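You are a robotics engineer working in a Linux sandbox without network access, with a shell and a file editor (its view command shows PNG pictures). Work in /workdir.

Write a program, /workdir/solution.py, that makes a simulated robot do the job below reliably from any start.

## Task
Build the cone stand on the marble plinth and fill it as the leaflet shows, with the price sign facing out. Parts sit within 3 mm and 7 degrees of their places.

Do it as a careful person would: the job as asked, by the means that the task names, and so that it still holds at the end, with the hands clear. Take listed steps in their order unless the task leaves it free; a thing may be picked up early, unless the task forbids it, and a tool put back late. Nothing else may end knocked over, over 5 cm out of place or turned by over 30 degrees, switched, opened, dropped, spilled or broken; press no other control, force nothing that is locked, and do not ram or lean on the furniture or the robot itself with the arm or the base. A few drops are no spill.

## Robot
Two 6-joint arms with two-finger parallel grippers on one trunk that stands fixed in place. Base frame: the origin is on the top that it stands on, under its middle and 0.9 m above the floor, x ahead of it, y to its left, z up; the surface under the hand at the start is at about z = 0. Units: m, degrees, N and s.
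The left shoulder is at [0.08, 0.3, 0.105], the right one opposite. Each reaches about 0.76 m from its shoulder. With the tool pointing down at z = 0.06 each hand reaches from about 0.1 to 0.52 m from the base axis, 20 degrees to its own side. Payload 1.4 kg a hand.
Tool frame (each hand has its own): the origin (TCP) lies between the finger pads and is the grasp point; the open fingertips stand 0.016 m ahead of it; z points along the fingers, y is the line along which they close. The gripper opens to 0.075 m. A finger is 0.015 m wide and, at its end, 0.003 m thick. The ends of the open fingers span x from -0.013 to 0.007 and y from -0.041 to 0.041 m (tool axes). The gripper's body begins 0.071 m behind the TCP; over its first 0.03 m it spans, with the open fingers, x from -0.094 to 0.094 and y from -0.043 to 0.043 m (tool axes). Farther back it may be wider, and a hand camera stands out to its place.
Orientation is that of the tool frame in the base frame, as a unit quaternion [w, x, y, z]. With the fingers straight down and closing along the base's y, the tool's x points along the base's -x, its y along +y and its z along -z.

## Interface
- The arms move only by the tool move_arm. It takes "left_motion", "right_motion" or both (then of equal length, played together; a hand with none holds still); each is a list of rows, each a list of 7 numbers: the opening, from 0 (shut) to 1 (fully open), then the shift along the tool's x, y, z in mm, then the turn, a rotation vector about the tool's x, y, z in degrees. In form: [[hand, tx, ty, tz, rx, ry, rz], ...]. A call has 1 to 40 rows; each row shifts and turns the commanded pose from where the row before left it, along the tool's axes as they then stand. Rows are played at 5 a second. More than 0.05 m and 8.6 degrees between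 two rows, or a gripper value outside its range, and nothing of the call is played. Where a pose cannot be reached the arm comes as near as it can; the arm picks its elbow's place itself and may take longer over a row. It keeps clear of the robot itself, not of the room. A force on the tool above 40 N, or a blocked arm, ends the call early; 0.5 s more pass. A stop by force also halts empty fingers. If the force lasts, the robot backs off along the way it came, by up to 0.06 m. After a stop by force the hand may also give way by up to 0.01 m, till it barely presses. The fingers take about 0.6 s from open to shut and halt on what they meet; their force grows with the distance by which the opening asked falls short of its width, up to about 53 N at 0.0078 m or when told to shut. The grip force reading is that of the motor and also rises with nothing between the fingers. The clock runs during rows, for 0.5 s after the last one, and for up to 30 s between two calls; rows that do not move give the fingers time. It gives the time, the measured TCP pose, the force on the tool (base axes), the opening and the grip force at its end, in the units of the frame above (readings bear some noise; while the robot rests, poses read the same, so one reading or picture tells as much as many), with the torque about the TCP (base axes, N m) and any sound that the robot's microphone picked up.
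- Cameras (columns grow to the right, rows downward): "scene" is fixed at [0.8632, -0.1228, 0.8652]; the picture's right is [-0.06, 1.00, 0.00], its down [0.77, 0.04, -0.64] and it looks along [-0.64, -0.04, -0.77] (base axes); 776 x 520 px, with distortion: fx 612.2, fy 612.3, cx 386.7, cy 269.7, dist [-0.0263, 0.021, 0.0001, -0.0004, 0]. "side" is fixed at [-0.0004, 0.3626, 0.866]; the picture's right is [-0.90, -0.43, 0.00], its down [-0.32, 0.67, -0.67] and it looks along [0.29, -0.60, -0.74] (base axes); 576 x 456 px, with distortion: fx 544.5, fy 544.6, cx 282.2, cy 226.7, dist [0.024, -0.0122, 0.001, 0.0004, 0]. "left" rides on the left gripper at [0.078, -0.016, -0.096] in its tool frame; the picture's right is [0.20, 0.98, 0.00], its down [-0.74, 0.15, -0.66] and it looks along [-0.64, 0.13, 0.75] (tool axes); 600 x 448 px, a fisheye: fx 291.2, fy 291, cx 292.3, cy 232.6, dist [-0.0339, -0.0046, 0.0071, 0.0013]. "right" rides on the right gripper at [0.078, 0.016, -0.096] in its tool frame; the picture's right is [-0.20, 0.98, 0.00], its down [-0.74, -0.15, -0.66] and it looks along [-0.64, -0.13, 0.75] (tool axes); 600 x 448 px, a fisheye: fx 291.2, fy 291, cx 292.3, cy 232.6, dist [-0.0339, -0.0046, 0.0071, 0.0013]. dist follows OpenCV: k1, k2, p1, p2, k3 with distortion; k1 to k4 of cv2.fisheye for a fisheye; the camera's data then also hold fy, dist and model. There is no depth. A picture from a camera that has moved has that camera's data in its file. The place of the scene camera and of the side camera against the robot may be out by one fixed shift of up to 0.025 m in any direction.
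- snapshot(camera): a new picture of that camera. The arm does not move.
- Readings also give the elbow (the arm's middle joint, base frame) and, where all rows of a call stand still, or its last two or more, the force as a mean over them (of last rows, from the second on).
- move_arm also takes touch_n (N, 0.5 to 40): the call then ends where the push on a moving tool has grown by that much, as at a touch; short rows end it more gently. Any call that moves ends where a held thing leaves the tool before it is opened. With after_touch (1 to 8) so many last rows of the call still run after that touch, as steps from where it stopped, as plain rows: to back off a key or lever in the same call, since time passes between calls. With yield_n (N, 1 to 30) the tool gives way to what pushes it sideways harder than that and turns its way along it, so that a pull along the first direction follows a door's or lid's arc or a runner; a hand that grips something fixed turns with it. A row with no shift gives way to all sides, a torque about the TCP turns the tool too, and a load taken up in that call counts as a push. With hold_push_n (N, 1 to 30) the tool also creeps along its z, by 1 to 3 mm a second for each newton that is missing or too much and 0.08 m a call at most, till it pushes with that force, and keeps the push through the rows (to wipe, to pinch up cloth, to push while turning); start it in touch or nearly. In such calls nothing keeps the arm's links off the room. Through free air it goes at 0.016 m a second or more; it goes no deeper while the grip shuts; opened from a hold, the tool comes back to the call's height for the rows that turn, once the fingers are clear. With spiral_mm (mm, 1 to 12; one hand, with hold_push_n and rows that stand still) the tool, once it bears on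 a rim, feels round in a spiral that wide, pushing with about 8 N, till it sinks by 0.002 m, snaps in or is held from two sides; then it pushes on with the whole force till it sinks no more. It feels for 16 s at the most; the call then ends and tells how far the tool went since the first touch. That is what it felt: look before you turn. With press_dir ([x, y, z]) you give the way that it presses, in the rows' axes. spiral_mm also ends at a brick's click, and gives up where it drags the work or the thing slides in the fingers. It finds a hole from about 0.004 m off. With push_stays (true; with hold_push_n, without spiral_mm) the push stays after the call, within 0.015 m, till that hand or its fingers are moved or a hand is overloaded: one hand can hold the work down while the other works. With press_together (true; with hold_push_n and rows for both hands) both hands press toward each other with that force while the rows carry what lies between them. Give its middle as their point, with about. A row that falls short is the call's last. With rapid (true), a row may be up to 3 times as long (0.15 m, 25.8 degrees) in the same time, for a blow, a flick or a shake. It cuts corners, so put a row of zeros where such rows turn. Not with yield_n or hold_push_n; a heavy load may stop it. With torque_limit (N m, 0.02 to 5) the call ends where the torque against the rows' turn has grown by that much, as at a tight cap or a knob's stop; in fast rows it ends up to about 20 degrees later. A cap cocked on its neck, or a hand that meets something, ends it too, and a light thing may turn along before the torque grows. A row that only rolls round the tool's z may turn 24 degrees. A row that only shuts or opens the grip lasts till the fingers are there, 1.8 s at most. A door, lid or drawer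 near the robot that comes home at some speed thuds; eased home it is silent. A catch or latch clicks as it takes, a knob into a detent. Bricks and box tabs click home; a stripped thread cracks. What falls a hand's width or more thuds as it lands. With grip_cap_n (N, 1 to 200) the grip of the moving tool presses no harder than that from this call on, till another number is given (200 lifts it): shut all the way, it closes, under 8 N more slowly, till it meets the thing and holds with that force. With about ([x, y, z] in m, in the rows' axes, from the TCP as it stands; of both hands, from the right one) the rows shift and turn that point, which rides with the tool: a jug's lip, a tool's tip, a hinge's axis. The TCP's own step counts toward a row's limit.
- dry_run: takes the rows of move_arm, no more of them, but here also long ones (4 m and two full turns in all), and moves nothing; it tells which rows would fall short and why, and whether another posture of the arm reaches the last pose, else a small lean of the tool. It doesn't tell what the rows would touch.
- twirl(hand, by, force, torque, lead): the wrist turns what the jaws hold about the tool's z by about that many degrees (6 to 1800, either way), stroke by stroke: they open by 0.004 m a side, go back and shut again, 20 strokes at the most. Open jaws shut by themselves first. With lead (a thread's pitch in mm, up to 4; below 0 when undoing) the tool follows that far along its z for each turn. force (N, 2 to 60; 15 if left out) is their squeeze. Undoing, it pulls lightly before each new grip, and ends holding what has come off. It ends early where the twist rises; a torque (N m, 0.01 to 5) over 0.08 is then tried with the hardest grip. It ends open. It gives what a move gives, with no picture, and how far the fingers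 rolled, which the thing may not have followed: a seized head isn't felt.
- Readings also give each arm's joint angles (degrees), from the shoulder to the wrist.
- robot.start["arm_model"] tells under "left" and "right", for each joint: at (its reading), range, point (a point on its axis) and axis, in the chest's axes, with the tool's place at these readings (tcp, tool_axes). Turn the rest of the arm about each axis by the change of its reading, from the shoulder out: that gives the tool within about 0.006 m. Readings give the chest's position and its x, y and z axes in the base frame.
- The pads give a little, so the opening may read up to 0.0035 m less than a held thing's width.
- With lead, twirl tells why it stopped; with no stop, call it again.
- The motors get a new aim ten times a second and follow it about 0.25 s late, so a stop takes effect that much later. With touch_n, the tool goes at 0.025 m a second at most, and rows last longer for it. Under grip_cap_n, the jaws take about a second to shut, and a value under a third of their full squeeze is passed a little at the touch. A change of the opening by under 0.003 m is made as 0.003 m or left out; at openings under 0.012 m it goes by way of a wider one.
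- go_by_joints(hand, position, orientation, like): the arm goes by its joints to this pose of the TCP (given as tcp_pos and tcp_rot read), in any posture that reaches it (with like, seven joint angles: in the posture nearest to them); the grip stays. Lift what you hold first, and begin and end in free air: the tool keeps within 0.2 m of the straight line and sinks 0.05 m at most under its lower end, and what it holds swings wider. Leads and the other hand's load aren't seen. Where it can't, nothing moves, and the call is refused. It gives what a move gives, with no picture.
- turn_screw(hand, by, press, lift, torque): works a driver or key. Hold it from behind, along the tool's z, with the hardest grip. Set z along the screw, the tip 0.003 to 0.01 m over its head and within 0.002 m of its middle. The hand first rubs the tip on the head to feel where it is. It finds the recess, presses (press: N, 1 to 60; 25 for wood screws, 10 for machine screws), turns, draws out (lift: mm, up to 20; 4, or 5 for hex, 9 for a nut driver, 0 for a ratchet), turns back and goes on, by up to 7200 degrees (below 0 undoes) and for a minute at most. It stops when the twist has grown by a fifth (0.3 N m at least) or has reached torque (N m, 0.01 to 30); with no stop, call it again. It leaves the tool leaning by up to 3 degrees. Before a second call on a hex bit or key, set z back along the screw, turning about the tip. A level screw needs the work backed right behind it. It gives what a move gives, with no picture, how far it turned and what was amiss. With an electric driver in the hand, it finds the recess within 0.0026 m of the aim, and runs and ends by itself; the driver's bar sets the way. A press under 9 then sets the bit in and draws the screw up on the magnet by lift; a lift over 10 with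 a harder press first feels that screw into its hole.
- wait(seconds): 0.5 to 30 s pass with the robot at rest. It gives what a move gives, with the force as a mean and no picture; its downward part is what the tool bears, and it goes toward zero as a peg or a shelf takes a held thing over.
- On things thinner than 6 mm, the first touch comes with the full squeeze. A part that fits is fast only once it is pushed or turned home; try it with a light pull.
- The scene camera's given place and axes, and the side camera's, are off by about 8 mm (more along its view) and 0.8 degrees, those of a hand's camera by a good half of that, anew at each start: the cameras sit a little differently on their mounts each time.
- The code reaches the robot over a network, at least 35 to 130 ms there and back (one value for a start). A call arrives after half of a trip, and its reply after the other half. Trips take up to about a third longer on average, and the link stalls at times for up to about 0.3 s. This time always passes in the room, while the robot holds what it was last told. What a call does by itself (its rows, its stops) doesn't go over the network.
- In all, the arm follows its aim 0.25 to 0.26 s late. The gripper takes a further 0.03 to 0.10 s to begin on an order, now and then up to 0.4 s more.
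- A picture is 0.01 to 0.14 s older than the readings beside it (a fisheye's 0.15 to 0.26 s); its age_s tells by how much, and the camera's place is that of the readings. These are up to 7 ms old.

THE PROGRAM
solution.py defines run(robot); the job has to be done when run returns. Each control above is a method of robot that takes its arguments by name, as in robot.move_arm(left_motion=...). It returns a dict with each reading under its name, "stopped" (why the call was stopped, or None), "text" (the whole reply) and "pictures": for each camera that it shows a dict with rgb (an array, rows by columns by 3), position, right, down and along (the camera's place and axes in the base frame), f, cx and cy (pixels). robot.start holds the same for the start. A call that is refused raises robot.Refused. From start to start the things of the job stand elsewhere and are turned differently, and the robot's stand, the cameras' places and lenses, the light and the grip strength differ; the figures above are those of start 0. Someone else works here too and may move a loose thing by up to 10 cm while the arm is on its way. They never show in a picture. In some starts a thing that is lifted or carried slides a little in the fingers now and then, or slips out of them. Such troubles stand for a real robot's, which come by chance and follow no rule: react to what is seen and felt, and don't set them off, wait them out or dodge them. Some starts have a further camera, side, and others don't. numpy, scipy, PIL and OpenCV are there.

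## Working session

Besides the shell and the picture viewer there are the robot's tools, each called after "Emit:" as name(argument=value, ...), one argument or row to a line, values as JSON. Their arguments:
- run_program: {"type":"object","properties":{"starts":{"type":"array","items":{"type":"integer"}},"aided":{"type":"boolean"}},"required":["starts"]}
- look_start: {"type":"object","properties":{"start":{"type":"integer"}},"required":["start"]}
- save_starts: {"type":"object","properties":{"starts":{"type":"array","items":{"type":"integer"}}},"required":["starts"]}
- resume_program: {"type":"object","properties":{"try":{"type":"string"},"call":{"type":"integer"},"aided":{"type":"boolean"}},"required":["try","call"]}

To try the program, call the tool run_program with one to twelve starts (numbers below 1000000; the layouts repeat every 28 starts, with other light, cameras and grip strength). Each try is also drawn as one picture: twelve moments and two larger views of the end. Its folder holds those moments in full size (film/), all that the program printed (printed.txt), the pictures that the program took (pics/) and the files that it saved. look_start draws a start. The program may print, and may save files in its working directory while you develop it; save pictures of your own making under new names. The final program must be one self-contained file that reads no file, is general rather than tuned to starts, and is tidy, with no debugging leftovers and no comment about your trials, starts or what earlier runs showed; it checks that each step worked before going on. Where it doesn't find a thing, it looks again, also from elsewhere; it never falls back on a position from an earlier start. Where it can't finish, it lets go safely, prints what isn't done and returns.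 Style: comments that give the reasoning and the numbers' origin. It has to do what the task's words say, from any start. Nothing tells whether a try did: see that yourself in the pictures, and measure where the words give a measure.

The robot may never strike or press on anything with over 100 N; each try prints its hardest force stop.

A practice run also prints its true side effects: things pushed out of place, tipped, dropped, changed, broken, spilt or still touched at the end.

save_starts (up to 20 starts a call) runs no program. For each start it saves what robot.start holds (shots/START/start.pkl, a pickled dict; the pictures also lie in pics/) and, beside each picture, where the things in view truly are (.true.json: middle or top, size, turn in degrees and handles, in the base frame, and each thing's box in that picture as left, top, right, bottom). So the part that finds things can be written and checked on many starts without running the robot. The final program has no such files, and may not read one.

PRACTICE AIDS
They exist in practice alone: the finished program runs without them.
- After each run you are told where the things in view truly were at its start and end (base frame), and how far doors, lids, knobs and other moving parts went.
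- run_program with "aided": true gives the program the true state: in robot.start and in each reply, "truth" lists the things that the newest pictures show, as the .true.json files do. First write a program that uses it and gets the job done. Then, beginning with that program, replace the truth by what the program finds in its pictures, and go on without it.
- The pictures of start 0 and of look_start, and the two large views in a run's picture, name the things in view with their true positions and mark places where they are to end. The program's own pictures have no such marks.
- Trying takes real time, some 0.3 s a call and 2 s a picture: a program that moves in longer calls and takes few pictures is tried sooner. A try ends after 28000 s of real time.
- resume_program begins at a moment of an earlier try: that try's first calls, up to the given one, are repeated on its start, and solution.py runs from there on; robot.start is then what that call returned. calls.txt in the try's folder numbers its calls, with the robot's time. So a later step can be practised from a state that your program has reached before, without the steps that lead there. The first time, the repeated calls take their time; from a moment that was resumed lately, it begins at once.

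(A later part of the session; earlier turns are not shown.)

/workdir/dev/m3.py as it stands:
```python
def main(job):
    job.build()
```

View /workdir/v/m.png

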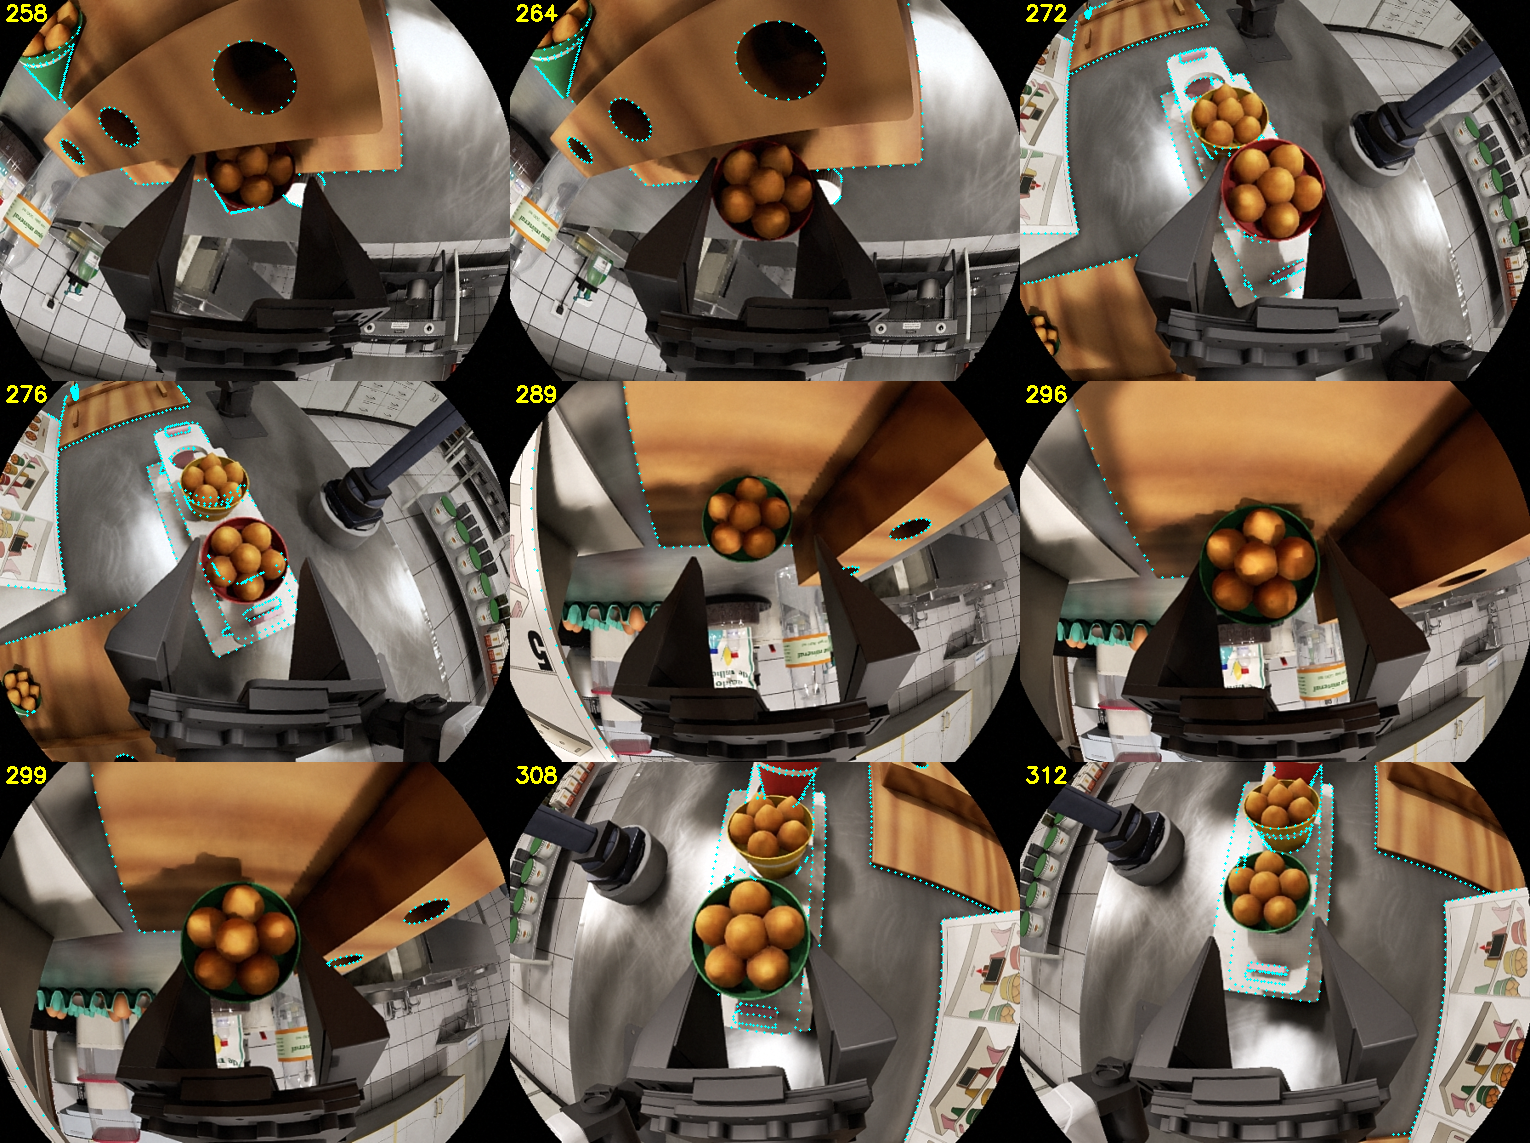

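```bash
cd /workdir && awk '/^#78 /,/^#113 /' runs/012_start217/printed.txt | cut -c1-190;  awk '/^#146 /,/^#227 /' runs/012_start217/printed.txt | cut -c1-190; awk '/^#83 /,/^#121 /' runs/012_start214/printed.txt | cut -c1-190
```

```text
#78 344s look r pl+46/46(0) seup+56/69(1) local [11.1  0.2 24. ] | slid [-0.  0. -0.  0. -0.  0.] sd [0.9 0.4 0.7 0.3 0.7 0.4]
#78 344s   held gap 5.3 grip 59
#78 344s plan second upright 0.1 right direct 0s
#78 344s PLACE second upright goal [274.2  52.8  52.4] release 0
#81 358s look r pl+113/113(1) seup+62/68(1) | slid [-0.1  0.   0.4  0.   0.7 -0.1] sd [0.9 0.3 0.8 0.2 0.7 0.3] at [ 0.4 -2.8 28.5  0.1 -0.4 -0.1]
#81 358s WATCH
#84 370s look l pl+126/126(1) seup+78/93(3) | slid [-0.1  0.   0.2  0.1 -0.  -0. ] sd [0.3 0.3 0.2 0.2 0.3 0.3] at [-0.  -2.5 28.3  0.2  0.3  0.1]
#86 371s look r pl+109/113(0) seup+65/68(1) | slid [-0.1  0.   0.2  0.2  0.1  0. ] sd [0.3 0.2 0.3 0.2 0.3 0.2] at [-0.   0.8 29.2  0.1 -0.2 -0.3]
#87 371s look l pl+126/126(1) seup+83/94(1) | slid [-0.1  0.1  0.2  0.2 -0.1  0. ] sd [0.2 0.2 0.2 0.2 0.2 0.2] at [-0.   0.7 29.1  0.1 -0.  -0.2]
#92 377s look r pl+104/109(2) seup+65/68(1) | slid [-0.1  0.1  0.2  0.2 -0.   0.1] sd [0.3 0.2 0.3 0.1 0.3 0.2] at [ 0.3 -0.6 16.  -0.2 -0.2 -0.2]
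#93 377s look l pl+113/122(0) seup+72/94(1) | slid [-0.2  0.1  0.1  0.2 -0.1  0.1] sd [0.2 0.2 0.2 0.1 0.2 0.2] at [ 0.2 -0.6 15.8 -0.2 -0.2 -0.2]
#96 381s look r pl+105/111(1) seup+60/68(0) | slid [-0.1  0.   0.1  0.3 -0.   0.1] sd [0.3 0.2 0.2 0.1 0.3 0.2] at [-0.1  0.  16.8 -0.1 -0.1  0.1]
#97 381s look l pl+118/122(0) seup+69/94(0) | slid [-0.1  0.   0.2  0.3 -0.1  0.1] sd [0.2 0.2 0.2 0.1 0.2 0.2] at [-0.2  0.  16.9 -0.1 -0.   0.1]
#100 386s look r pl+93/112(0) seup+40/44(0) | slid [-0.4  0.1  0.1  0.3 -0.1  0.1] sd [0.6 0.2 0.5 0.2 0.7 0.2] at [-0.3 -0.1 -0.1  0.4 -0.2  0.1]
#101 386s look l pl+110/110(1) seup+55/69(0) | slid [-0.3  0.1  0.1  0.3 -0.1  0.1] sd [0.2 0.2 0.2 0.2 0.3 0.2] at [-0.3 -0.1 -0.1  0.4 -0.2  0.1]
#106 402s look r pl+120/138(1) seup+60/61(0)
#113 442s look l pl+81/90(3) seup+59/66(2)
#146 526s look r fiup+60/72(8)
#146 526s plan first upright 2.3 left direct 0s
#146 526s PICK first upright left at [ 231.8 -208.8   54.6] grasp [ 0.   4.5 43.8] y [1. 0. 0.] z [ 0.  -0.5 -0.9] w 28.0 tool z [ 0.  -0.5 -0.9] lift 28
#152 556s look l fiup+85/90(2)
#155 559s look l fiup+83/89(2)
#158 562s look l fiup+75/83(2)
#161 567s look l fiup+90/94(1) local [18.  -0.2 39.5] | slid [ 0.  0.  0.  0. -0. -0.] sd [0.8 0.7 0.6 0.3 0.2 0.7]
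#161 567s   held gap 27.0 grip 59
#161 567s plan first upright 0.5 left direct 0s
#161 567s PLACE first upright goal [328.9 276.4  52.4] release 0
#164 583s look l pl+52/60(1) fiup+79/94(3) | slid [-0.  -0.2 -1.4 -0.2  0.   0. ] sd [0.3 0.7 0.6 0.4 0.2 0.6] at [ 1.6 -1.4 27.  -0.2  0.2 -0.8]
#166 585s look l pl+52/60(1) fiup+81/94(1) | slid [ 0.2 -0.3 -1.8 -0.3 -0.   0. ] sd [0.2 0.6 0.5 0.3 0.2 0.5] at [-0.2  1.7 29.8  0.1 -0.5  0.1]
#173 592s look l pl+43/51(1) fiup+78/94(1) | slid [ 0.4 -0.4 -2.  -0.3  0.   0. ] sd [0.2 0.5 0.5 0.3 0.2 0.4] at [-0.8  0.7 16.  -0.1  0.2 -0. ]
#178 598s look l pl+43/51(1) fiup+78/94(1) | slid [ 0.5 -0.4 -2.2 -0.3  0.   0. ] sd [0.2 0.5 0.4 0.2 0.1 0.4] at [-0.2  0.4 16.8 -0.   0.   0.1]
#181 602s look l pl+46/61(0) fiup+80/94(7) | slid [ 1.1 -0.4 -2.5 -0.2 -2.2 -0.1] sd [0.2 0.6 0.5 0.4 0.2 0.4] at [-0.9  3.6  9.8 -1.  -1.  -0.5]
#182 605s WATCH
#185 621s look r pl+115/120(1) fiup+82/93(4) | slid [ 1.  -0.3 -2.2 -0.2 -2.2 -0.1] sd [0.3 1.1 0.3 0.4 0.2 0.5] at [-1.3  3.1 28.4 -0.9 -0.9 -0.5]
#187 622s look l pl+52/60(1) fiup+88/94(11) | slid [ 1.2 -0.3 -1.6 -0.1 -2.6 -0.1] sd [0.2 0.5 0.4 0.3 0.1 0.3] at [-0.1  0.3 30.1 -0.7 -0.3  0.1]
#188 622s look r pl+115/118(1) fiup+84/94(4) | slid [ 1.  -0.3 -1.1 -0.1 -2.5 -0.1] sd [0.2 0.5 0.3 0.3 0.1 0.3] at [-0.1 -0.1 30.7 -0.6 -0.3  0.1]
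#191 626s look l pl+44/50(0) fiup+76/94(2) | slid [ 0.8 -0.3 -1.2 -0.1 -2.4 -0.1] sd [0.2 0.5 0.4 0.3 0.1 0.3] at [-0.2 -0.1 16.1 -0.   0.2  0. ]
#192 626s look r pl+111/114(1) fiup+71/94(1) | slid [ 0.8 -0.3 -1.1 -0.1 -2.4 -0.1] sd [0.2 0.4 0.3 0.3 0.1 0.3] at [-0.3 -0.2 16.2 -0.   0.2  0. ]
#195 631s look l pl+49/59(0) fiup+52/73(12) | slid [ 0.2 -0.3 -0.7  0.  -4.  -0.1] sd [0.2 0.6 0.5 0.8 0.2 0.4] at [-0.8  6.3  4.5  0.9 -0.4 -0.5]
#196 631s look r pl+101/114(0) fiup+63/75(24) | slid [-0.4 -0.2  0.7  0.  -3.1 -0.1] sd [0.2 0.6 0.3 0.8 0.2 0.4] at [-0.7  5.5  6.1  1.7 -0.4 -0.5]
#199 635s look l pl+51/59(0) fiup+84/94(44)>85/95(46) | slid [ 1.8 -0.4 -1.  -0.1 -8.1 -0. ] sd [0.3 0.8 0.5 0.4 0.2 0.6] at [-0.7 -1.2 30.7 -5.2 -0.4 -0.4]
#200 635s look r pl+116/120(1) fiup+87/93(4) | slid [ 1.2 -0.3 -0.  -0.1 -7.8 -0.1] sd [0.2 0.6 0.2 0.4 0.2 0.6] at [-0.5 -2.1 31.6 -4.9 -0.3 -0.4]
#203 639s look l pl+53/59(1) fiup+83/95(2) | slid [ 1.5 -0.3  0.1 -0.1 -8.1 -0.1] sd [0.2 0.5 0.4 0.3 0.2 0.5] at [-0.1  0.1 29.3 -0.4  0.1  0.2]
#204 639s look r pl+116/120(1) fiup+86/92(1) | slid [ 1.5 -0.2  0.1 -0.1 -8.1 -0.1] sd [0.2 0.5 0.2 0.4 0.1 0.5] at [ 0.   0.1 29.3 -0.4  0.1  0.2]
#209 645s look l pl+44/49(0) fiup+86/95(1) | slid [ 1.4 -0.2  0.3 -0.1 -7.9 -0.1] sd [0.2 0.5 0.3 0.3 0.1 0.4] at [ 0.8  0.7 16.7  0.2 -0.1  0.1]
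#210 645s look r pl+111/115(1) fiup+76/88(2) | slid [ 1.4 -0.2  0.1 -0.1 -8.  -0.1] sd [0.2 0.5 0.3 0.3 0.1 0.4] at [ 0.8  0.7 16.4  0.2 -0.1  0. ]
#214 649s look l pl+45/51(1) fiup+85/95(1) | slid [ 1.4 -0.2  0.2 -0.1 -8.1 -0.1] sd [0.2 0.4 0.3 0.3 0.1 0.4] at [-0.2  0.3 18.1 -0.1 -0.2  0.1]
#215 649s look r pl+112/116(1) fiup+81/89(1) | slid [ 1.4 -0.2  0.3 -0.1 -8.  -0.1] sd [0.2 0.4 0.2 0.3 0.1 0.4] at [-0.2  0.2 18.2  0.  -0.2  0.1]
#218 654s look l pl+46/51(0) fiup+68/72(1) | slid [ 1.3 -0.2  0.5 -0.1 -8.4 -0.1] sd [0.2 0.6 0.4 0.5 0.2 0.4] at [-0.5  1.2 -0.1 -0.1 -0.  -0.7]
#219 654s look r pl+100/104(0) fiup+53/54(0) | slid [ 1.3 -0.2  0.5 -0.1 -8.4 -0.1] sd [0.2 0.6 0.3 0.6 0.2 0.4] at [-0.6  1.2 -0.2 -0.1 -0.  -0.7]
#224 674s look l pl+42/51(2) fiup+83/87(0)
#227 686s look l pl+80/87(2) fiup+76/78(3)
#83 355s look r seup+46/49(1) local [ 0.2 -0.1 26.6] | slid [ 0.  0.  0.  0. -0. -0.] sd [1.  0.5 1.  0.2 0.5 0.5]
#83 355s   held gap 5.2 grip 55
#83 355s plan second upright 0.0 right direct 0s
#83 355s PLACE second upright goal [ 199.  -139.2   52.4] release 0
#86 372s look r pl+140/147(2) seup+39/51(1) | slid [-0.2  0.  -0.4  0.   0.  -0.1] sd [0.6 0.3 1.2 0.2 0.5 0.4] at [ 3.6  0.9 29.   0.2  0.1  0.1]
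#88 374s look r pl+143/145(1) seup+40/52(0) | slid [-0.1  0.1 -0.5  0.  -0.1 -0.1] sd [0.5 0.3 1.1 0.2 0.4 0.3] at [-0.8  0.6 28.6  0.3  0.2  0.1]
#95 381s look r pl+133/141(4) seup+45/52(1) | slid [-0.   0.  -0.8  0.  -0.1 -0.1] sd [0.5 0.2 1.1 0.1 0.4 0.3] at [ 0.   0.7 17.   0.2 -0.   0.5]
#98 386s look r pl+134/134(0) seup+46/51(1) | slid [ 0.1  0.  -1.  -0.  -0.2 -0. ] sd [0.6 0.3 1.2 0.2 0.5 0.3] at [ 0.9  1.7 12.6  0.8 -0.6  0.2]
#99 388s WATCH
#102 403s look l pl+144/148(1) seup+79/98(2) | slid [ 0.2  0.  -1.  -0.1 -0.3 -0.1] sd [0.3 0.7 0.6 0.2 0.2 0.4] at [ 0.2  0.6 26.5  0.5 -0.2 -0.1]
#104 404s look r pl+142/145(1) seup+46/50(1) | slid [ 0.2  0.1 -1.1 -0.  -0.3 -0.1] sd [0.3 0.2 0.6 0.1 0.2 0.2] at [-0.1  0.9 30.6  0.6 -0.1 -0. ]
#105 404s look l pl+145/149(1) seup+84/97(4) | slid [-0.2 -0.  -0.4 -0.1 -0.4 -0.1] sd [0.2 0.2 0.3 0.1 0.2 0.2] at [-0.6  0.9 31.4  0.5  0.1 -0. ]
#108 408s look r pl+141/141(1) seup+37/51(0) | slid [-0.2 -0.  -0.4 -0.1 -0.4 -0.1] sd [0.2 0.2 0.3 0.1 0.2 0.2] at [ 0.2  0.1 16.4  0.1 -0.1 -0. ]
#109 408s look l pl+134/137(1) seup+90/97(4) | slid [-0.2 -0.  -0.2 -0.1 -0.4 -0.1] sd [0.2 0.2 0.3 0.1 0.2 0.2] at [ 0.1  0.  16.7  0.  -0.  -0.1]
#112 412s look r pl+131/134(0) seup+27/33(0) | slid [-0.3 -0.  -0.3 -0.1 -0.  -0.1] sd [0.4 0.2 0.7 0.2 0.5 0.3] at [ 0.4 -0.3 -0.  -0.3 -0.4  0.1]
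#113 412s look l pl+135/137(1) seup+69/73(0) | slid [-0.2 -0.  -0.4 -0.1 -0.2 -0.1] sd [0.2 0.2 0.3 0.2 0.2 0.2] at [ 0.4 -0.3 -0.1 -0.3 -0.2  0. ]
#118 431s look r pl+140/148(1) seup+53/63(0)
#121 443s look r pl+57/71(7) seup+48/64(4)
```

```bash
cd /workdir && wc -l src/*.py dev/hook.py dev/m3.py && cat src/p1*.py src/p2*.py src/p3*.py
```

```text
   196 src/p1_maths.py
   280 src/p2_shapes.py
   278 src/p3_belief.py
   346 src/p4_vision.py
   225 src/p5_plan.py
   190 src/p6_move.py
   432 src/p7_job.py
    89 dev/hook.py
     2 dev/m3.py
  2038 total
"""Build the cone stand on the marble plinth and fill it as the leaflet shows.

The leaflet's steps: two uprights into the plinth's end slots, the shelf onto their tabs, the
red, yellow and green cone into the shelf (left to right, seen from the sign's side), and last
the price sign into its slot with the text facing out.

The arms read their own pose wrong by several degrees, while the slots leave half a millimetre
of play. So the program fits the outlines of the known shapes to the hand cameras' pictures and
feeds them to one Kalman filter, which learns the errors of both arms together with the places
of all things. Grasps, views and paths are planned on that estimate, and every pick and every
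placing is checked in new pictures.

Lengths are in mm and angles in radians; the robot's interface is converted where it is called.
"""
import collections
import itertools

import cv2
import numpy as np
from numpy.linalg import inv, norm
from scipy.spatial.transform import Rotation

DEG = np.pi / 180
X, Y, Z = np.eye(3)
EYE = np.eye(4)
RANDOM = np.random.default_rng(1)


class Trouble(Exception):
    """A step did not work; the message says what is amiss."""


# ---------------------------------------------------------------- poses
# Poses are 4 x 4 matrices. All helpers also take stacks of them.

def rotation(vector):
    vector = np.array(vector, float)
    return Rotation.from_rotvec(vector.reshape(-1, 3)).as_matrix().reshape(*vector.shape[:-1], 3, 3)


def pose(R, p):
    R, p = np.asarray(R, float), np.asarray(p, float)
    T = np.zeros(np.broadcast_shapes(R.shape[:-2], p.shape[:-1]) + (4, 4))
    T[..., :3, :3], T[..., :3, 3], T[..., 3, 3] = R, p, 1
    return T


def shift(x, y, z):
    return pose(np.eye(3), np.stack(np.broadcast_arrays(x, y, z), -1))


def turn(axis, angle):
    return pose(rotation(np.multiply.outer(angle, axis)), np.zeros(3))


def motion(step):
    """The pose that a six-vector (shift, rotation vector) stands for."""
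    step = np.asarray(step, float)
    return pose(rotation(step[..., 3:]), step[..., :3])


def step_between(A, B):
    """The six-vector that takes pose A to pose B, in A's own axes."""
    D = inv(A) @ B
    return np.r_[D[:3, 3], Rotation.from_matrix(D[:3, :3]).as_rotvec()]


def adjoint(T):
    """Converts a small step in T's own axes into the same motion in the outer axes."""
    R = T[:3, :3]
    return np.block([[R, np.cross(T[:3, 3], R.T).T], [np.zeros((3, 3)), R]])


def moved(T, points):
    return points @ np.swapaxes(T[..., :3, :3], -1, -2) + T[..., None, :3, 3]


def unit(v):
    return v / np.maximum(norm(v, axis=-1, keepdims=True), 1e-9)


def dot(a, b):
    return np.einsum('...i,...i', a, b)


def spread(shift_mm, turn_deg):
    """Standard deviations of a pose, each given for all three axes or axis by axis."""
    return np.r_[np.broadcast_to(shift_mm, 3), np.broadcast_to(turn_deg, 3) * DEG]


def straight(A, B, step_mm=12, step_deg=4):
    """Poses on the straight way from A to B, both included."""
    step = step_between(A, B)
    count = int(max(norm(step[:3]) / step_mm, norm(step[3:]) / (step_deg * DEG))) + 1
    return A @ motion(np.linspace(0, 1, count + 1)[:, None] * step)


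# ---------------------------------------------------------------- the arm's build
# Link lengths and joint ranges are those of robot.start["arm_model"], with each joint's zero
# moved so that all joints at zero make the offsets below line up with the base axes.

JOINT_AXES = np.array([Z, Y, Y, Y, X, Z])
LINKS = np.array([[0, 0, 0], [20, 0, 0], [0, 0, 264], [245, 0, 60], [0, 0, -74], [0, 0, 0]], float)
FLANGE = pose(np.diag([-1, 1, -1]), [-44, 0, -166.3])
JOINT_LOW = np.array([-148, -88, -88, -178, -88, -118]) * DEG
JOINT_HIGH = np.array([148, 118, 85, -2, 88, 118]) * DEG
SHOULDERS = {'left': shift(60, 300, 105), 'right': shift(60, -300, 105)}


def link_frames(base, q):
    """The frames of the six joints and of the tool, (..., 7, 4, 4)."""
    T, frames = base, []
    for joint, (axis, link) in enumerate(zip(JOINT_AXES, LINKS)):
        T = T @ pose(rotation(q[..., joint, None] * axis), link)
        frames.append(T)
    return np.stack(frames + [T @ FLANGE], -3)


def joint_angles(base, tool):
    """Joint angles for tool poses, in closed form; NaN where the arm is too short.

    The last two axes meet in a point of the arm's upright plane, which gives the first joint.
    The tool's z then gives the wrist's pitch and yaw, and a triangle shoulder and elbow."""
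    T = inv(base) @ tool @ inv(FLANGE)
    x, y, z = np.moveaxis(T[..., :3, 3], -1, 0)
    heading = np.arctan2(y, x)
    R = rotation(-heading[..., None] * Z) @ T[..., :3, :3]
    yaw = -np.arcsin(np.clip(R[..., 1, 2], -1, 1))
    pitch = np.arctan2(R[..., 0, 2], R[..., 2, 2])
    roll = np.arctan2(R[..., 1, 0], R[..., 1, 1])
    out = np.hypot(x, y) - LINKS[1, 0] - LINKS[4, 2] * np.sin(pitch)
    up = z - LINKS[4, 2] * np.cos(pitch)
    upper, fore = norm(LINKS[2]), norm(LINKS[3])
    cosine = (out ** 2 + up ** 2 - upper ** 2 - fore ** 2) / (2 * upper * fore)
    bend = np.where(abs(cosine) <= 1, np.arccos(np.clip(cosine, -1, 1)), np.nan)
    shoulder = np.arctan2(out, up) - np.arctan2(fore * np.sin(bend), upper + fore * np.cos(bend))
    elbow = bend - np.arctan2(LINKS[3, 0], LINKS[3, 2])
    return np.stack([heading, shoulder, elbow, pitch - shoulder - elbow, yaw, roll], -1)


def joint_room(q):
    """How far the tightest joint is from its end; a nearly straight elbow counts as an end."""
    straight_elbow = 12 * DEG - np.arctan2(LINKS[3, 0], LINKS[3, 2])
    room = np.minimum(np.minimum(q - JOINT_LOW, JOINT_HIGH - q).min(-1), q[..., 2] - straight_elbow)
    return np.nan_to_num(room, nan=-1)


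def weight_torques(frames):
    """Torque (N m) of the arm's own weight about each joint; the masses (kg) are rough guesses
    that only set the shape of the sag, whose size the filter learns."""
    p = frames[:, :3, 3] / 1000
    axes = np.einsum('jab,jb->ja', frames[:6, :3, :3], JOINT_AXES)
    masses = [(1, 1.2, (p[1] + p[2]) / 2), (2, 1.0, (p[2] + p[3]) / 2), (3, 0.4, p[4]),
              (5, 0.9, p[5] - 0.06 * axes[5])]
    torques = np.zeros(6)
    for last, mass, centre in masses:
        torques[:last + 1] += dot(np.cross(centre - p[:last + 1], -9.8 * mass * Z), axes[:last + 1])
    return torques


# The robot's bulk as balls (x, y, z, radius), for clearance and for what hides what. The sizes
# are those of the task's description, filled in from pictures of one hand taken by the other.
GAP_OPEN = 75.0
FINGER_SECTIONS = [(13.5, -2, 3), (8, -7, 3.5), (2, -12, 4), (-5, -18, 5), (-13, -26, 6.5),
                   (-22, -35, 9.5), (-33, -47, 14), (-45, -66, 19), (-58, -92, 23)]  # z, back, thick
FINGER = np.array([(x, thick / 2, z, thick / 2 + 0.3) for z, back, thick in FINGER_SECTIONS
                   for x in np.linspace(back + thick / 2, 8 - thick / 2,
                                        int((8 - back) / max(6, 1.2 * thick)) + 1)]
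                  + [(4, thick - 4, z, 4.5) for z, back, thick in FINGER_SECTIONS[-4:]])
PALM = np.array([(x, y, -78, 18) for x in (-74, -52, -30, -9) for y in (-25, 0, 25)]
                + [(-44, 0, z, 33) for z in (-105, -135, -165)]
                + [(x, 0, -118, 12) for x in (0, 20, 40, 60)] + [(90, 0, -113, 24)], float)
ARM_BALLS = ([(0, (0, 0, z), 42) for z in (-70, -30)]
             + [(1, (0, 0, z), 40) for z in np.linspace(0, 264, 7)]
             + [(2, (x, 0, 60), 36) for x in np.linspace(10, 245, 7)]
             + [(3, (0, 0, -40), 38), (3, (30, 0, -74), 38), (3, (65, 0, -74), 38)])  # frame, centre, radius


def hand_balls(side, gap):
    """The balls of a hand in its tool frame; the fingers come first."""
    finger = FINGER + [0, gap / 2, 0, 0]
    palm = PALM.copy()
    palm[:, 1] += (-16 if side == 'left' else 16) * np.clip((palm[:, 0] + 9) / 99, 0, 1)
    return np.vstack([finger, finger * [1, -1, 1, 1], palm])


def arm_balls(frames):
    index, centres, radii = (np.array(column) for column in zip(*ARM_BALLS))
    at = moved(frames[..., index, :, :], centres[:, None, :].astype(float))[..., 0, :]
    return np.concatenate([at, np.broadcast_to(radii[:, None], at.shape[:-1] + (1,))], -1)


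def moved_balls(T, balls):
    at = moved(T, balls[:, :3])
    return np.concatenate([at, np.broadcast_to(balls[:, 3:], at.shape[:-1] + (1,))], -1)


# ---------------------------------------------------------------- the things' shapes
# All measures were fitted to pictures of the parts from many sides.

WHITE, DARK, WOOD, PINK, RED, YELLOW, GREEN = range(7)
ON_EDGE = turn(X, 90 * DEG)  # stands an outline up: its second axis becomes z


class Solid:
    """An outline with holes and its distance field. It is extruded to its thickness, or,
    without one, turned about its second axis."""

    def __init__(self, rings, thickness=None, frame=EYE):
        self.rings = [np.array(ring, float) for ring in rings]
        self.thickness, self.frame = thickness, frame
        low, high = self.rings[0].min(0), self.rings[0].max(0)
        half = thickness / 2 if thickness else high[0]
        self.low, self.high = np.r_[low, -half], np.r_[high, half]
        self.pixel, self.corner = max(0.25, (high - low).max() / 600), low - 12
        mask = np.zeros(((high - low + 24) / self.pixel).astype(int)[::-1], np.uint8)
        cv2.fillPoly(mask, [np.rint((ring - self.corner) / self.pixel * 16).astype(np.int32)
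                            for ring in self.rings], 1, shift=4)
        self.field = self.pixel * (cv2.distanceTransform(1 - mask, cv2.DIST_L2, 5)
                                   - cv2.distanceTransform(mask, cv2.DIST_L2, 5))

    def box_distance(self, points):
        beyond = np.maximum(self.low - points, points - self.high)
        return norm(np.maximum(beyond, 0), axis=-1) + np.minimum(beyond.max(-1), 0)

    def distance(self, points):
        """Signed distance of points given in the solid's own frame."""
        u, v, w = np.moveaxis(points, -1, 0)
        if not self.thickness:
            u = np.hypot(u, w)
        rows, columns = self.field.shape
        flat = self.field[np.clip((v - self.corner[1]) / self.pixel + 0.5, 0, rows - 1).astype(int),
                          np.clip((u - self.corner[0]) / self.pixel + 0.5, 0, columns - 1).astype(int)]
        if self.thickness:
            deep = abs(w) - self.thickness / 2
            flat = np.where((flat > 0) & (deep > 0), np.hypot(flat, deep), np.maximum(flat, deep))
        return np.maximum(flat, self.box_distance(points))

    def blocks(self, eye, points):
        """Which of the sight lines from the eye to the points pass through the solid."""
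        ray = points - eye
        ends = (np.array([self.low, self.high])[:, None] - eye) / np.where(ray == 0, 1e-9, ray)
        enter = np.maximum(ends.min(0).max(-1), 0)
        leave = np.minimum(ends.max(0).min(-1), 1 - 1.5 / norm(ray, axis=-1))
        hit = enter < leave
        along = np.linspace(enter[hit], leave[hit], 14)[1:-1, :, None]
        hit[hit] = self.distance(eye + along * ray[hit]).min(0, initial=1) < -0.5
        return hit

    def balls(self):
        """Balls that fill the solid, for its clearance while it is carried."""
        if not self.thickness:
            heights = np.linspace(self.low[1] + 2, self.high[1] - 8, 14)
            centres = np.outer(heights, Y)
            radii = np.maximum(-self.distance(centres), 2) + 1
        else:
            half = self.thickness / 2
            axes = [np.linspace(low + half, high - half, int((high - low) / (3.5 * half)) + 2)
                    for low, high in zip(self.low[:2], self.high[:2])]
            centres = np.array(list(itertools.product(*axes, [0])))
            centres = centres[self.distance(centres) < 1]
            radii = np.full(len(centres), half)
        return np.c_[moved(self.frame, centres), radii]


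def disc(radius, x=0, y=0):
    angles = np.linspace(0, 2 * np.pi, 64, endpoint=False)
    return radius * np.c_[np.cos(angles), np.sin(angles)] + [x, y]


def oblong(width, height, x=0, y=0, corner=0):
    """A rectangle, counter-clockwise, with rounded corners if a radius is given."""
    signs = np.array([(1, 1), (-1, 1), (-1, -1), (1, -1)])
    centres = signs * [width / 2 - corner, height / 2 - corner] + [x, y]
    return np.repeat(centres, 16, 0) + disc(corner) if corner else centres


def mirrored(half):
    """The whole outline of a right half that is listed from bottom to top."""
    half = np.array(half, float)
    return np.vstack([half, half[::-1] * [-1, 1]])


def block(size, centre):
    return Solid([oblong(*size[:2])], size[2], shift(*centre))


# When an edge shows: as part of the silhouette; whenever its face does; the same, even at a
# glancing angle; or as the silhouette of its wall alone, while the face is turned away.
SILHOUETTE, WITH_FACE, EVEN_GLANCING, WITHOUT_FACE = range(4)


def ring_edges(ring, spacing, frame, level, face, colour, when, hole=False):
    """Samples along a ring that lies at a level of a frame, on a face that looks up or down.

    A row holds the point, the normal of that face, the normal of the wall beside it, when the
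    edge shows, and its inner colour."""
    sides = np.roll(ring, -1, 0) - ring
    lengths = norm(sides, axis=1)
    ends = np.cumsum(lengths)
    count = max(int(ends[-1] / spacing), 8)
    arcs = (np.arange(count) + 0.5) * ends[-1] / count
    side = np.searchsorted(ends, arcs)
    along = unit(sides)
    points = ring[side] + along[side] * (arcs - ends[side] + lengths[side])[:, None]
    sharp = ring[dot(along, np.roll(along, 1, 0)) < 0.85]
    keep = norm(points[:, None] - sharp, axis=2).min(1, initial=9) > 1.2  # corners blur
    walls = np.c_[along[side, 1], -along[side, 0], np.zeros(count)] * (-1 if hole else 1)
    return np.c_[moved(frame, np.c_[points, np.full(count, level)]),
                 np.tile(face * frame[:3, 2], (count, 1)), walls @ frame[:3, :3].T,
                 np.full(count, when), np.full(count, colour)][keep]


def solid_edges(solid, spacing, colour, rings=(0,), faces=(1, -1), when=SILHOUETTE):
    return np.vstack([ring_edges(solid.rings[ring], spacing, solid.frame, face * solid.thickness / 2,
                                 face, colour, when, hole=ring > 0)
                      for ring in rings for face in faces])


def corner_edges(solid, colour):
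    """Samples on the short edges that run across a plate at its outer corners."""
    ring, R = solid.rings[0], solid.frame[:3, :3]
    along = unit(np.roll(ring, -1, 0) - ring)
    walls = np.c_[along[:, 1], -along[:, 0], np.zeros(len(ring))]
    before = np.roll(walls, 1, 0)
    return np.array([np.r_[moved(solid.frame, np.array([[*ring[i], level]]))[0], R @ before[i],
                           R @ unit(walls[i] - before[i] * dot(walls[i], before[i])), SILHOUETTE, colour]
< truncated lines 339-441 >
... + [oblong(6.8, 28.8, x) for x in (-SLOT_X, SLOT_X)], 8)
    return Shape(WHITE, [body], [solid_edges(body, 6, WHITE, range(4)),
                                 solid_edges(body, 4, WHITE, (4, 5), when=WITH_FACE)],
                 [shift(0, 0, 4)], [EYE, HALF_TURN, turn(X, np.pi), turn(Y, np.pi)])


def sign_shape():
    """The text is on a black panel on the face that looks along -y. The panel's wooden frame is
    1.5 mm wide and looks black too in shade, so the middle of the frame serves as its edge."""
    body = Solid([mirrored([(12, -25.75), (12, SIGN_FOOT), (29, SIGN_FOOT), (29, 25.75)])], 6, ON_EDGE)
    wood = solid_edges(body, 2.2, WOOD)
    wood[(wood[:, 1] < 0) & (wood[:, 2] > SIGN_FOOT - 0.1), 9] = WITHOUT_FACE
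    panel = ring_edges(oblong(56.5, 36.5, 0, 6.75), 2.2, ON_EDGE, 3, 1, DARK, EVEN_GLANCING)
    return Shape(WOOD, [body], [wood, corner_edges(body, WOOD), panel],
                 [shift(0, 0, 3) @ turn(X, way * 90 * DEG) for way in (1, -1)], roughness=0.25)


BOARD_TOP, HOLDER_TOP = 10, 24
RACK_X, RACK_HOLES, RACK_TOP = -30, (0, -85, 85), 60


def parts_board_shape():
    """A board with a slotted holder for the uprights and the sign, and two bearers for the shelf."""
    base = block((260, 280, BOARD_TOP), (0, 0, BOARD_TOP / 2))
    return Shape(WOOD, [base, block((50, 250, 14), (70, 0, 17))]
                 + [block((70, 16, 14), (-50, y, 17)) for y in (-95, 95)],
                 [solid_edges(base, 9, WOOD)], roughness=0.5)


def cone_board_shape():
    """A board with a rack, whose three holes look black."""
    base, rack = block((260, 280, BOARD_TOP), (0, 0, BOARD_TOP / 2)), block((56, 250, 50), (RACK_X, 0, 35))
    holes = [ring_edges(disc(14.5, RACK_X, y), 4, EYE, RACK_TOP, 1, DARK, WITH_FACE) for y in RACK_HOLES]
    return Shape(WOOD, [base, rack], [solid_edges(base, 9, WOOD)] + holes, roughness=0.5)


def leaflet_shape():
    """A card that leans back on a stand and faces -y."""
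    card = Solid([oblong(420, 300, 0, 150)], 3, shift(0, -95.5, 5) @ turn(X, 60.3 * DEG))
    stand = Solid([[(-92, 0), (97, 0), (40, 225)]], 270, turn(Z, 90 * DEG) @ ON_EDGE)
    return Shape(WHITE, [card, stand], [solid_edges(card, 9, WHITE, faces=[1], when=WITH_FACE)], roughness=3)


def cap_shape():
    body = Solid([disc(16)], 14, shift(0, 0, 7))
    return Shape(WHITE, [body], [solid_edges(body, 2.5, WHITE)], roughness=1)


# ---------------------------------------------------------------- what is believed

class Belief:
    """A Kalman filter over the arms' errors and the things' poses.

    Each member keeps its own mean, takes corrections by nudge() and tells by sensitivity() how
    the filter's variables move it (as a motion in the base axes). The covariance is kept here."""

    def __init__(self):
        self.members, self.cov = [], np.zeros((0, 0))

    def add(self, member, deviations):
        member.slot = slice(len(self.cov), len(self.cov) + len(deviations))
        self.members.append(member)
        self.cov = np.pad(self.cov, (0, len(deviations)))
        self.cov[member.slot, member.slot] = np.diag(np.square(deviations))

    def fade(self, member, kept, deviations):
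        """Keeps only a share of what is known of each variable; the rest is new doubt."""
        self.cov[member.slot] *= np.reshape(kept, (-1, 1))
        self.cov[:, member.slot] *= kept
        self.cov[member.slot, member.slot] += np.diag((1 - np.square(kept)) * np.square(deviations))

    def relation(self, viewer, thing):
        """The thing's pose in the viewer's frame, and how the variables move it (in its axes)."""
        count, T = len(self.cov), thing.pose
        return inv(viewer.pose) @ T, adjoint(inv(T)) @ (thing.sensitivity(count) - viewer.sensitivity(count))

    def doubt(self, viewer, thing):
        """The same pose with its covariance."""
        T, H = self.relation(viewer, thing)
        return T, H @ self.cov @ H.T + np.diag(spread(0.02, 0.01) ** 2)

    def surprise(self, viewer, thing, fit):
        """How far a fitted pose is from the believed one, in squared standard deviations."""
        T, cov = self.doubt(viewer, thing)
        away = step_between(fit.seen, T)
        return away @ np.linalg.solve(np.eye(6) + fit.information @ cov, fit.information @ away)

    def correct(self, viewer, thing, fit):
        """Takes in a fitted pose. The step is repeated, as first errors are far from linear."""
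        total, seen, information = np.zeros(len(self.cov)), fit.seen, fit.information
        for _ in range(3):
            T, H = self.relation(viewer, thing)
            gain = self.cov @ H.T @ inv(np.eye(6) + information @ H @ self.cov @ H.T) @ information
            step = gain @ (H @ total - step_between(seen, T)) - total
            total += step
            for member in self.members:
                member.nudge(step[member.slot])
        self.cov -= gain @ H @ self.cov
        self.cov = (self.cov + self.cov.T) / 2


class Body:
    """A member of the filter with a pose in the frame of what carries it: an arm, a thing or the table."""

    def __init__(self, belief):
        self.belief, self.carrier, self.local = belief, None, None
        belief.add(self, np.zeros(6))

    @property
    def known(self):
        return self.local is not None and (not isinstance(self.carrier, Body) or self.carrier.known)

    @property
    def pose(self):
        return self.carrier.pose @ self.local if self.carrier else self.local

    def scatter(self, deviations):
        """The covariance of the pose, for deviations along and about the carrier's axes."""
        A = np.kron(np.eye(2), self.local[:3, :3].T) * deviations
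        return A @ A.T

    def hand_over(self, carrier, deviations):
        """Leaves the body where it is, but has something else carry it."""
        self.put(carrier, inv(carrier.pose) @ self.pose if carrier else self.pose, deviations)

    def loosen(self, deviations):
        self.belief.cov[self.slot, self.slot] += self.scatter(deviations)

    def put(self, carrier, local, deviations):
        self.carrier, self.local = carrier, local
        self.belief.fade(self, np.zeros(6), np.zeros(6))
        self.loosen(deviations)

    def nudge(self, step):
        if self.local is not None:
            self.local = self.local @ motion(step)

    def sensitivity(self, count):
        J = self.carrier.sensitivity(count) if self.carrier else np.zeros((6, count))
        J[:, self.slot] += adjoint(self.pose)
        return J


class Thing(Body):
    """flat: it always stands level on the table.
    misses: in how many pictures it has failed to show since it was last seen.
    confirmed: a second picture has shown it where it was found.
    seats: the places that are made for it, and where it is looked for first.
    last_spot: where it got lost."""

    def __init__(self, belief, name, shape, flat):
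        super().__init__(belief)
        self.name, self.shape, self.flat = name, shape, flat
        self.misses, self.confirmed, self.seats, self.last_spot = 0, False, [], None

    @property
    def held(self):
        return isinstance(self.carrier, Arm)

    @property
    def leeway(self):
        """What a nudge or a slide may change. Between the pads, a plate can only move within
        their plane; a round thing can also roll a little."""
        if self.flat:
            return spread((4, 4, 0), (0, 0, 2))
        across = (0.15 if self.shape.solids[0].thickness else 0.4) if self.held else 1
        return spread(3, 500 / self.shape.size) * [1, across, 1, across, 1, across]

    def lose(self):
        self.last_spot, self.carrier, self.local = self.pose[:2, 3], None, None
        self.misses, self.confirmed = 0, False


class Arm:
    """An arm as it truly stands: its joint readings plus the errors that the filter learns."""
    BASE, OFFSET, SAG, PLAY, MOUNT = (slice(i, i + 6) for i in range(0, 30, 6))
    # The task gives 2 to 6 degrees for the hand, and about 5 mm and 0.5 degrees for its camera.
    # PLAY is backlash and all else that changes from one posture to the next.
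    DEVIATIONS = np.r_[spread(4, 1.2), np.array([1, 1.5, 1.5, 2, 2, 4]) * DEG,
                       np.array([0, 0.15, 0.2, 1, 1, 0]) * DEG,
                       np.array([0.12, 0.1, 0.1, 0.15, 0.15, 0.2]) * DEG, spread((4, 4, 9), 0.4)]

    def __init__(self, belief, side, start):
        self.belief, self.side = belief, side
        self.errors = np.zeros(30)
        belief.add(self, self.DEVIATIONS)
        self.q, self.held = None, None
        self.setbacks = []  # tool poses at which a step has failed
        self.take(start)
        self.command, self.grip = self.read, self.gap / GAP_OPEN
        self.camera = HandCamera(self, start['pictures'][side])

    def take(self, reply):
        """Takes over the readings of a reply."""
        w, x, y, z = reply[self.side + '_tcp_rot']
        self.read = pose(Rotation.from_quat([x, y, z, w]).as_matrix(),
                         np.multiply(reply[self.side + '_tcp_pos'], 1000))
        self.gap = 1000 * reply[self.side + '_finger_gap']
        q = joint_angles(SHOULDERS[self.side], self.read)
        if np.isnan(q).any():  # rounding can put a stretched arm just out of its own reach
            q = np.delete(reply[self.side + '_joint angles'], 2) * DEG - np.array([0, 0, 90, 90, 90, 0]) * DEG
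            q *= [-1, 1, 1, 1, 1, 1] if self.side == 'left' else [1, 1, 1, 1, -1, -1]
        if self.q is not None:
            change = np.maximum(abs(q - self.q) - 0.05 * DEG, 0)  # less is the readings' rounding
            kept = np.ones(30)
            kept[self.PLAY] = np.exp(-change / (1.5 * DEG) - norm(change) / (20 * DEG))
            self.errors *= kept
            self.belief.fade(self, kept, self.DEVIATIONS)
        self.q = q
        self.nudge(0)

    def strain(self, times):
        """Forgets the play, and allows so many times more of it: a touch bends the arm unseen."""
        kept = np.ones(30)
        kept[self.PLAY] = 0
        self.belief.fade(self, kept, times * self.DEVIATIONS)
        self.nudge(self.errors * (kept - 1))

    def nudge(self, step):
        self.errors += step
        self.base = SHOULDERS[self.side] @ motion(self.errors[self.BASE])
        self.frames = link_frames(self.base, self.q + self.joint_errors(self.q))
        self.pose = self.frames[6]

    def joint_errors(self, q):
        torques = weight_torques(link_frames(EYE, q))
        return self.errors[self.OFFSET] + self.errors[self.SAG] * torques + self.errors[self.PLAY]

    def sensitivity(self, count, frames=None):
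        frames = self.frames if frames is None else frames
        axes = np.einsum('jab,jb->ja', frames[:6, :3, :3], JOINT_AXES)
        joints = np.c_[np.cross(frames[:6, :3, 3], axes), axes].T
        J = np.zeros((6, count))
        J[:, self.slot] = np.c_[adjoint(self.base), joints, joints * weight_torques(frames), joints,
                                np.zeros((6, 6))]
        return J

    def posture(self, tool):
        """The true joint angles that put the tool at these poses."""
        return joint_angles(self.base, tool)

    def room(self, posture):
        """How far these postures are from the joints' ends, which hold for the readings."""
        return joint_room(posture - self.errors[self.OFFSET])

    def reading_for(self, posture):
        """What the tool's pose will read in this true posture."""
        return link_frames(SHOULDERS[self.side], posture - self.joint_errors(posture))[6]

    def balls(self):
        return np.vstack([moved_balls(self.pose, hand_balls(self.side, self.gap)), arm_balls(self.frames)])


class Camera:
    """A lens in the model of cv2.fisheye: the radius in the picture is a polynomial of the angle."""

    def __init__(self, name, shot):
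        self.name = name
        self.given = pose(np.array([shot['right'], shot['down'], shot['along']]).T, np.multiply(shot['position'], 1000))
        self.focal = np.array([shot['f'], shot['fy']], np.float32)
        self.centre = np.array([shot['cx'], shot['cy']], np.float32)
        self.size = np.array(shot['rgb'].shape[1::-1])
        self.bend, self.rim = np.array(shot['dist'], np.float32), 307  # a fisheye is black from 314 px out
        if shot['model'] != 'fisheye':  # over its narrow field, an ordinary lens fits the same model
            angles = np.linspace(0.01, 0.8, 50)
            flat, (k1, k2) = np.tan(angles), shot['dist'][:2]
            stretch = flat * (1 + k1 * flat ** 2 + k2 * flat ** 4) / angles - 1
            self.bend = np.linalg.lstsq(angles[:, None] ** [2, 4, 6, 8], stretch)[0].astype(np.float32)
            self.rim = np.inf

    def project(self, points):
        points = np.asarray(points, np.float32)
        off_axis = np.hypot(points[..., 0], points[..., 1]) + 1e-9
        angle = np.arctan2(off_axis, points[..., 2])
        square, k = np.minimum(angle * angle, 2), self.bend
        scale = angle * (1 + square * (k[0] + square * (k[1] + square * (k[2] + square * k[3])))) / off_axis
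        return points[..., :2] * scale[..., None] * self.focal + self.centre

    def rays(self, pixels):
        flat = (pixels - self.centre) / self.focal
        angles = np.linspace(0, 1.4, 200)
        radii = (self.project(np.c_[np.sin(angles), 0 * angles, np.cos(angles)])[:, 0]
                 - self.centre[0]) / self.focal[0]
        angle = np.interp(norm(flat, axis=-1), radii, angles)
        return np.c_[unit(flat) * np.sin(angle)[:, None], np.cos(angle)]

    def resolves(self, shape, poses):
        """Whether a shape at these poses in the camera's frame spans enough pixels to be told."""
        return self.focal[0] * shape.size > 40 * norm(poses[..., :3, 3], axis=-1)

    def covers(self, pixels):
        """Which pixels lie well inside the picture."""
        u, v = pixels[..., 0], pixels[..., 1]
        return ((u > 3) & (v > 3) & (u < self.size[0] - 4) & (v < self.size[1] - 4)
                & ((u - self.centre[0]) ** 2 + (v - self.centre[1]) ** 2 < self.rim ** 2))


class FixedCamera(Camera, Body):
    """The camera that overlooks the table; the task gives its place to about 2 cm and 0.8 degrees."""

    def __init__(self, belief, name, shot):
        Camera.__init__(self, name, shot)
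        Body.__init__(self, belief)
        self.put(None, self.given, spread(15, 0.7))


class HandCamera(Camera):

    def __init__(self, arm, shot):
        super().__init__(arm.side, shot)
        self.arm, self.given_mount = arm, inv(arm.read) @ self.given

    @property
    def mount(self):
        return self.given_mount @ motion(self.arm.errors[Arm.MOUNT])

    @property
    def pose(self):
        return self.arm.pose @ self.mount

    def sensitivity(self, count, frames=None):
        frames = self.arm.frames if frames is None else frames
        J = self.arm.sensitivity(count, frames)
        J[:, self.arm.slot][:, Arm.MOUNT] = adjoint(frames[6] @ self.mount)
        return J
```

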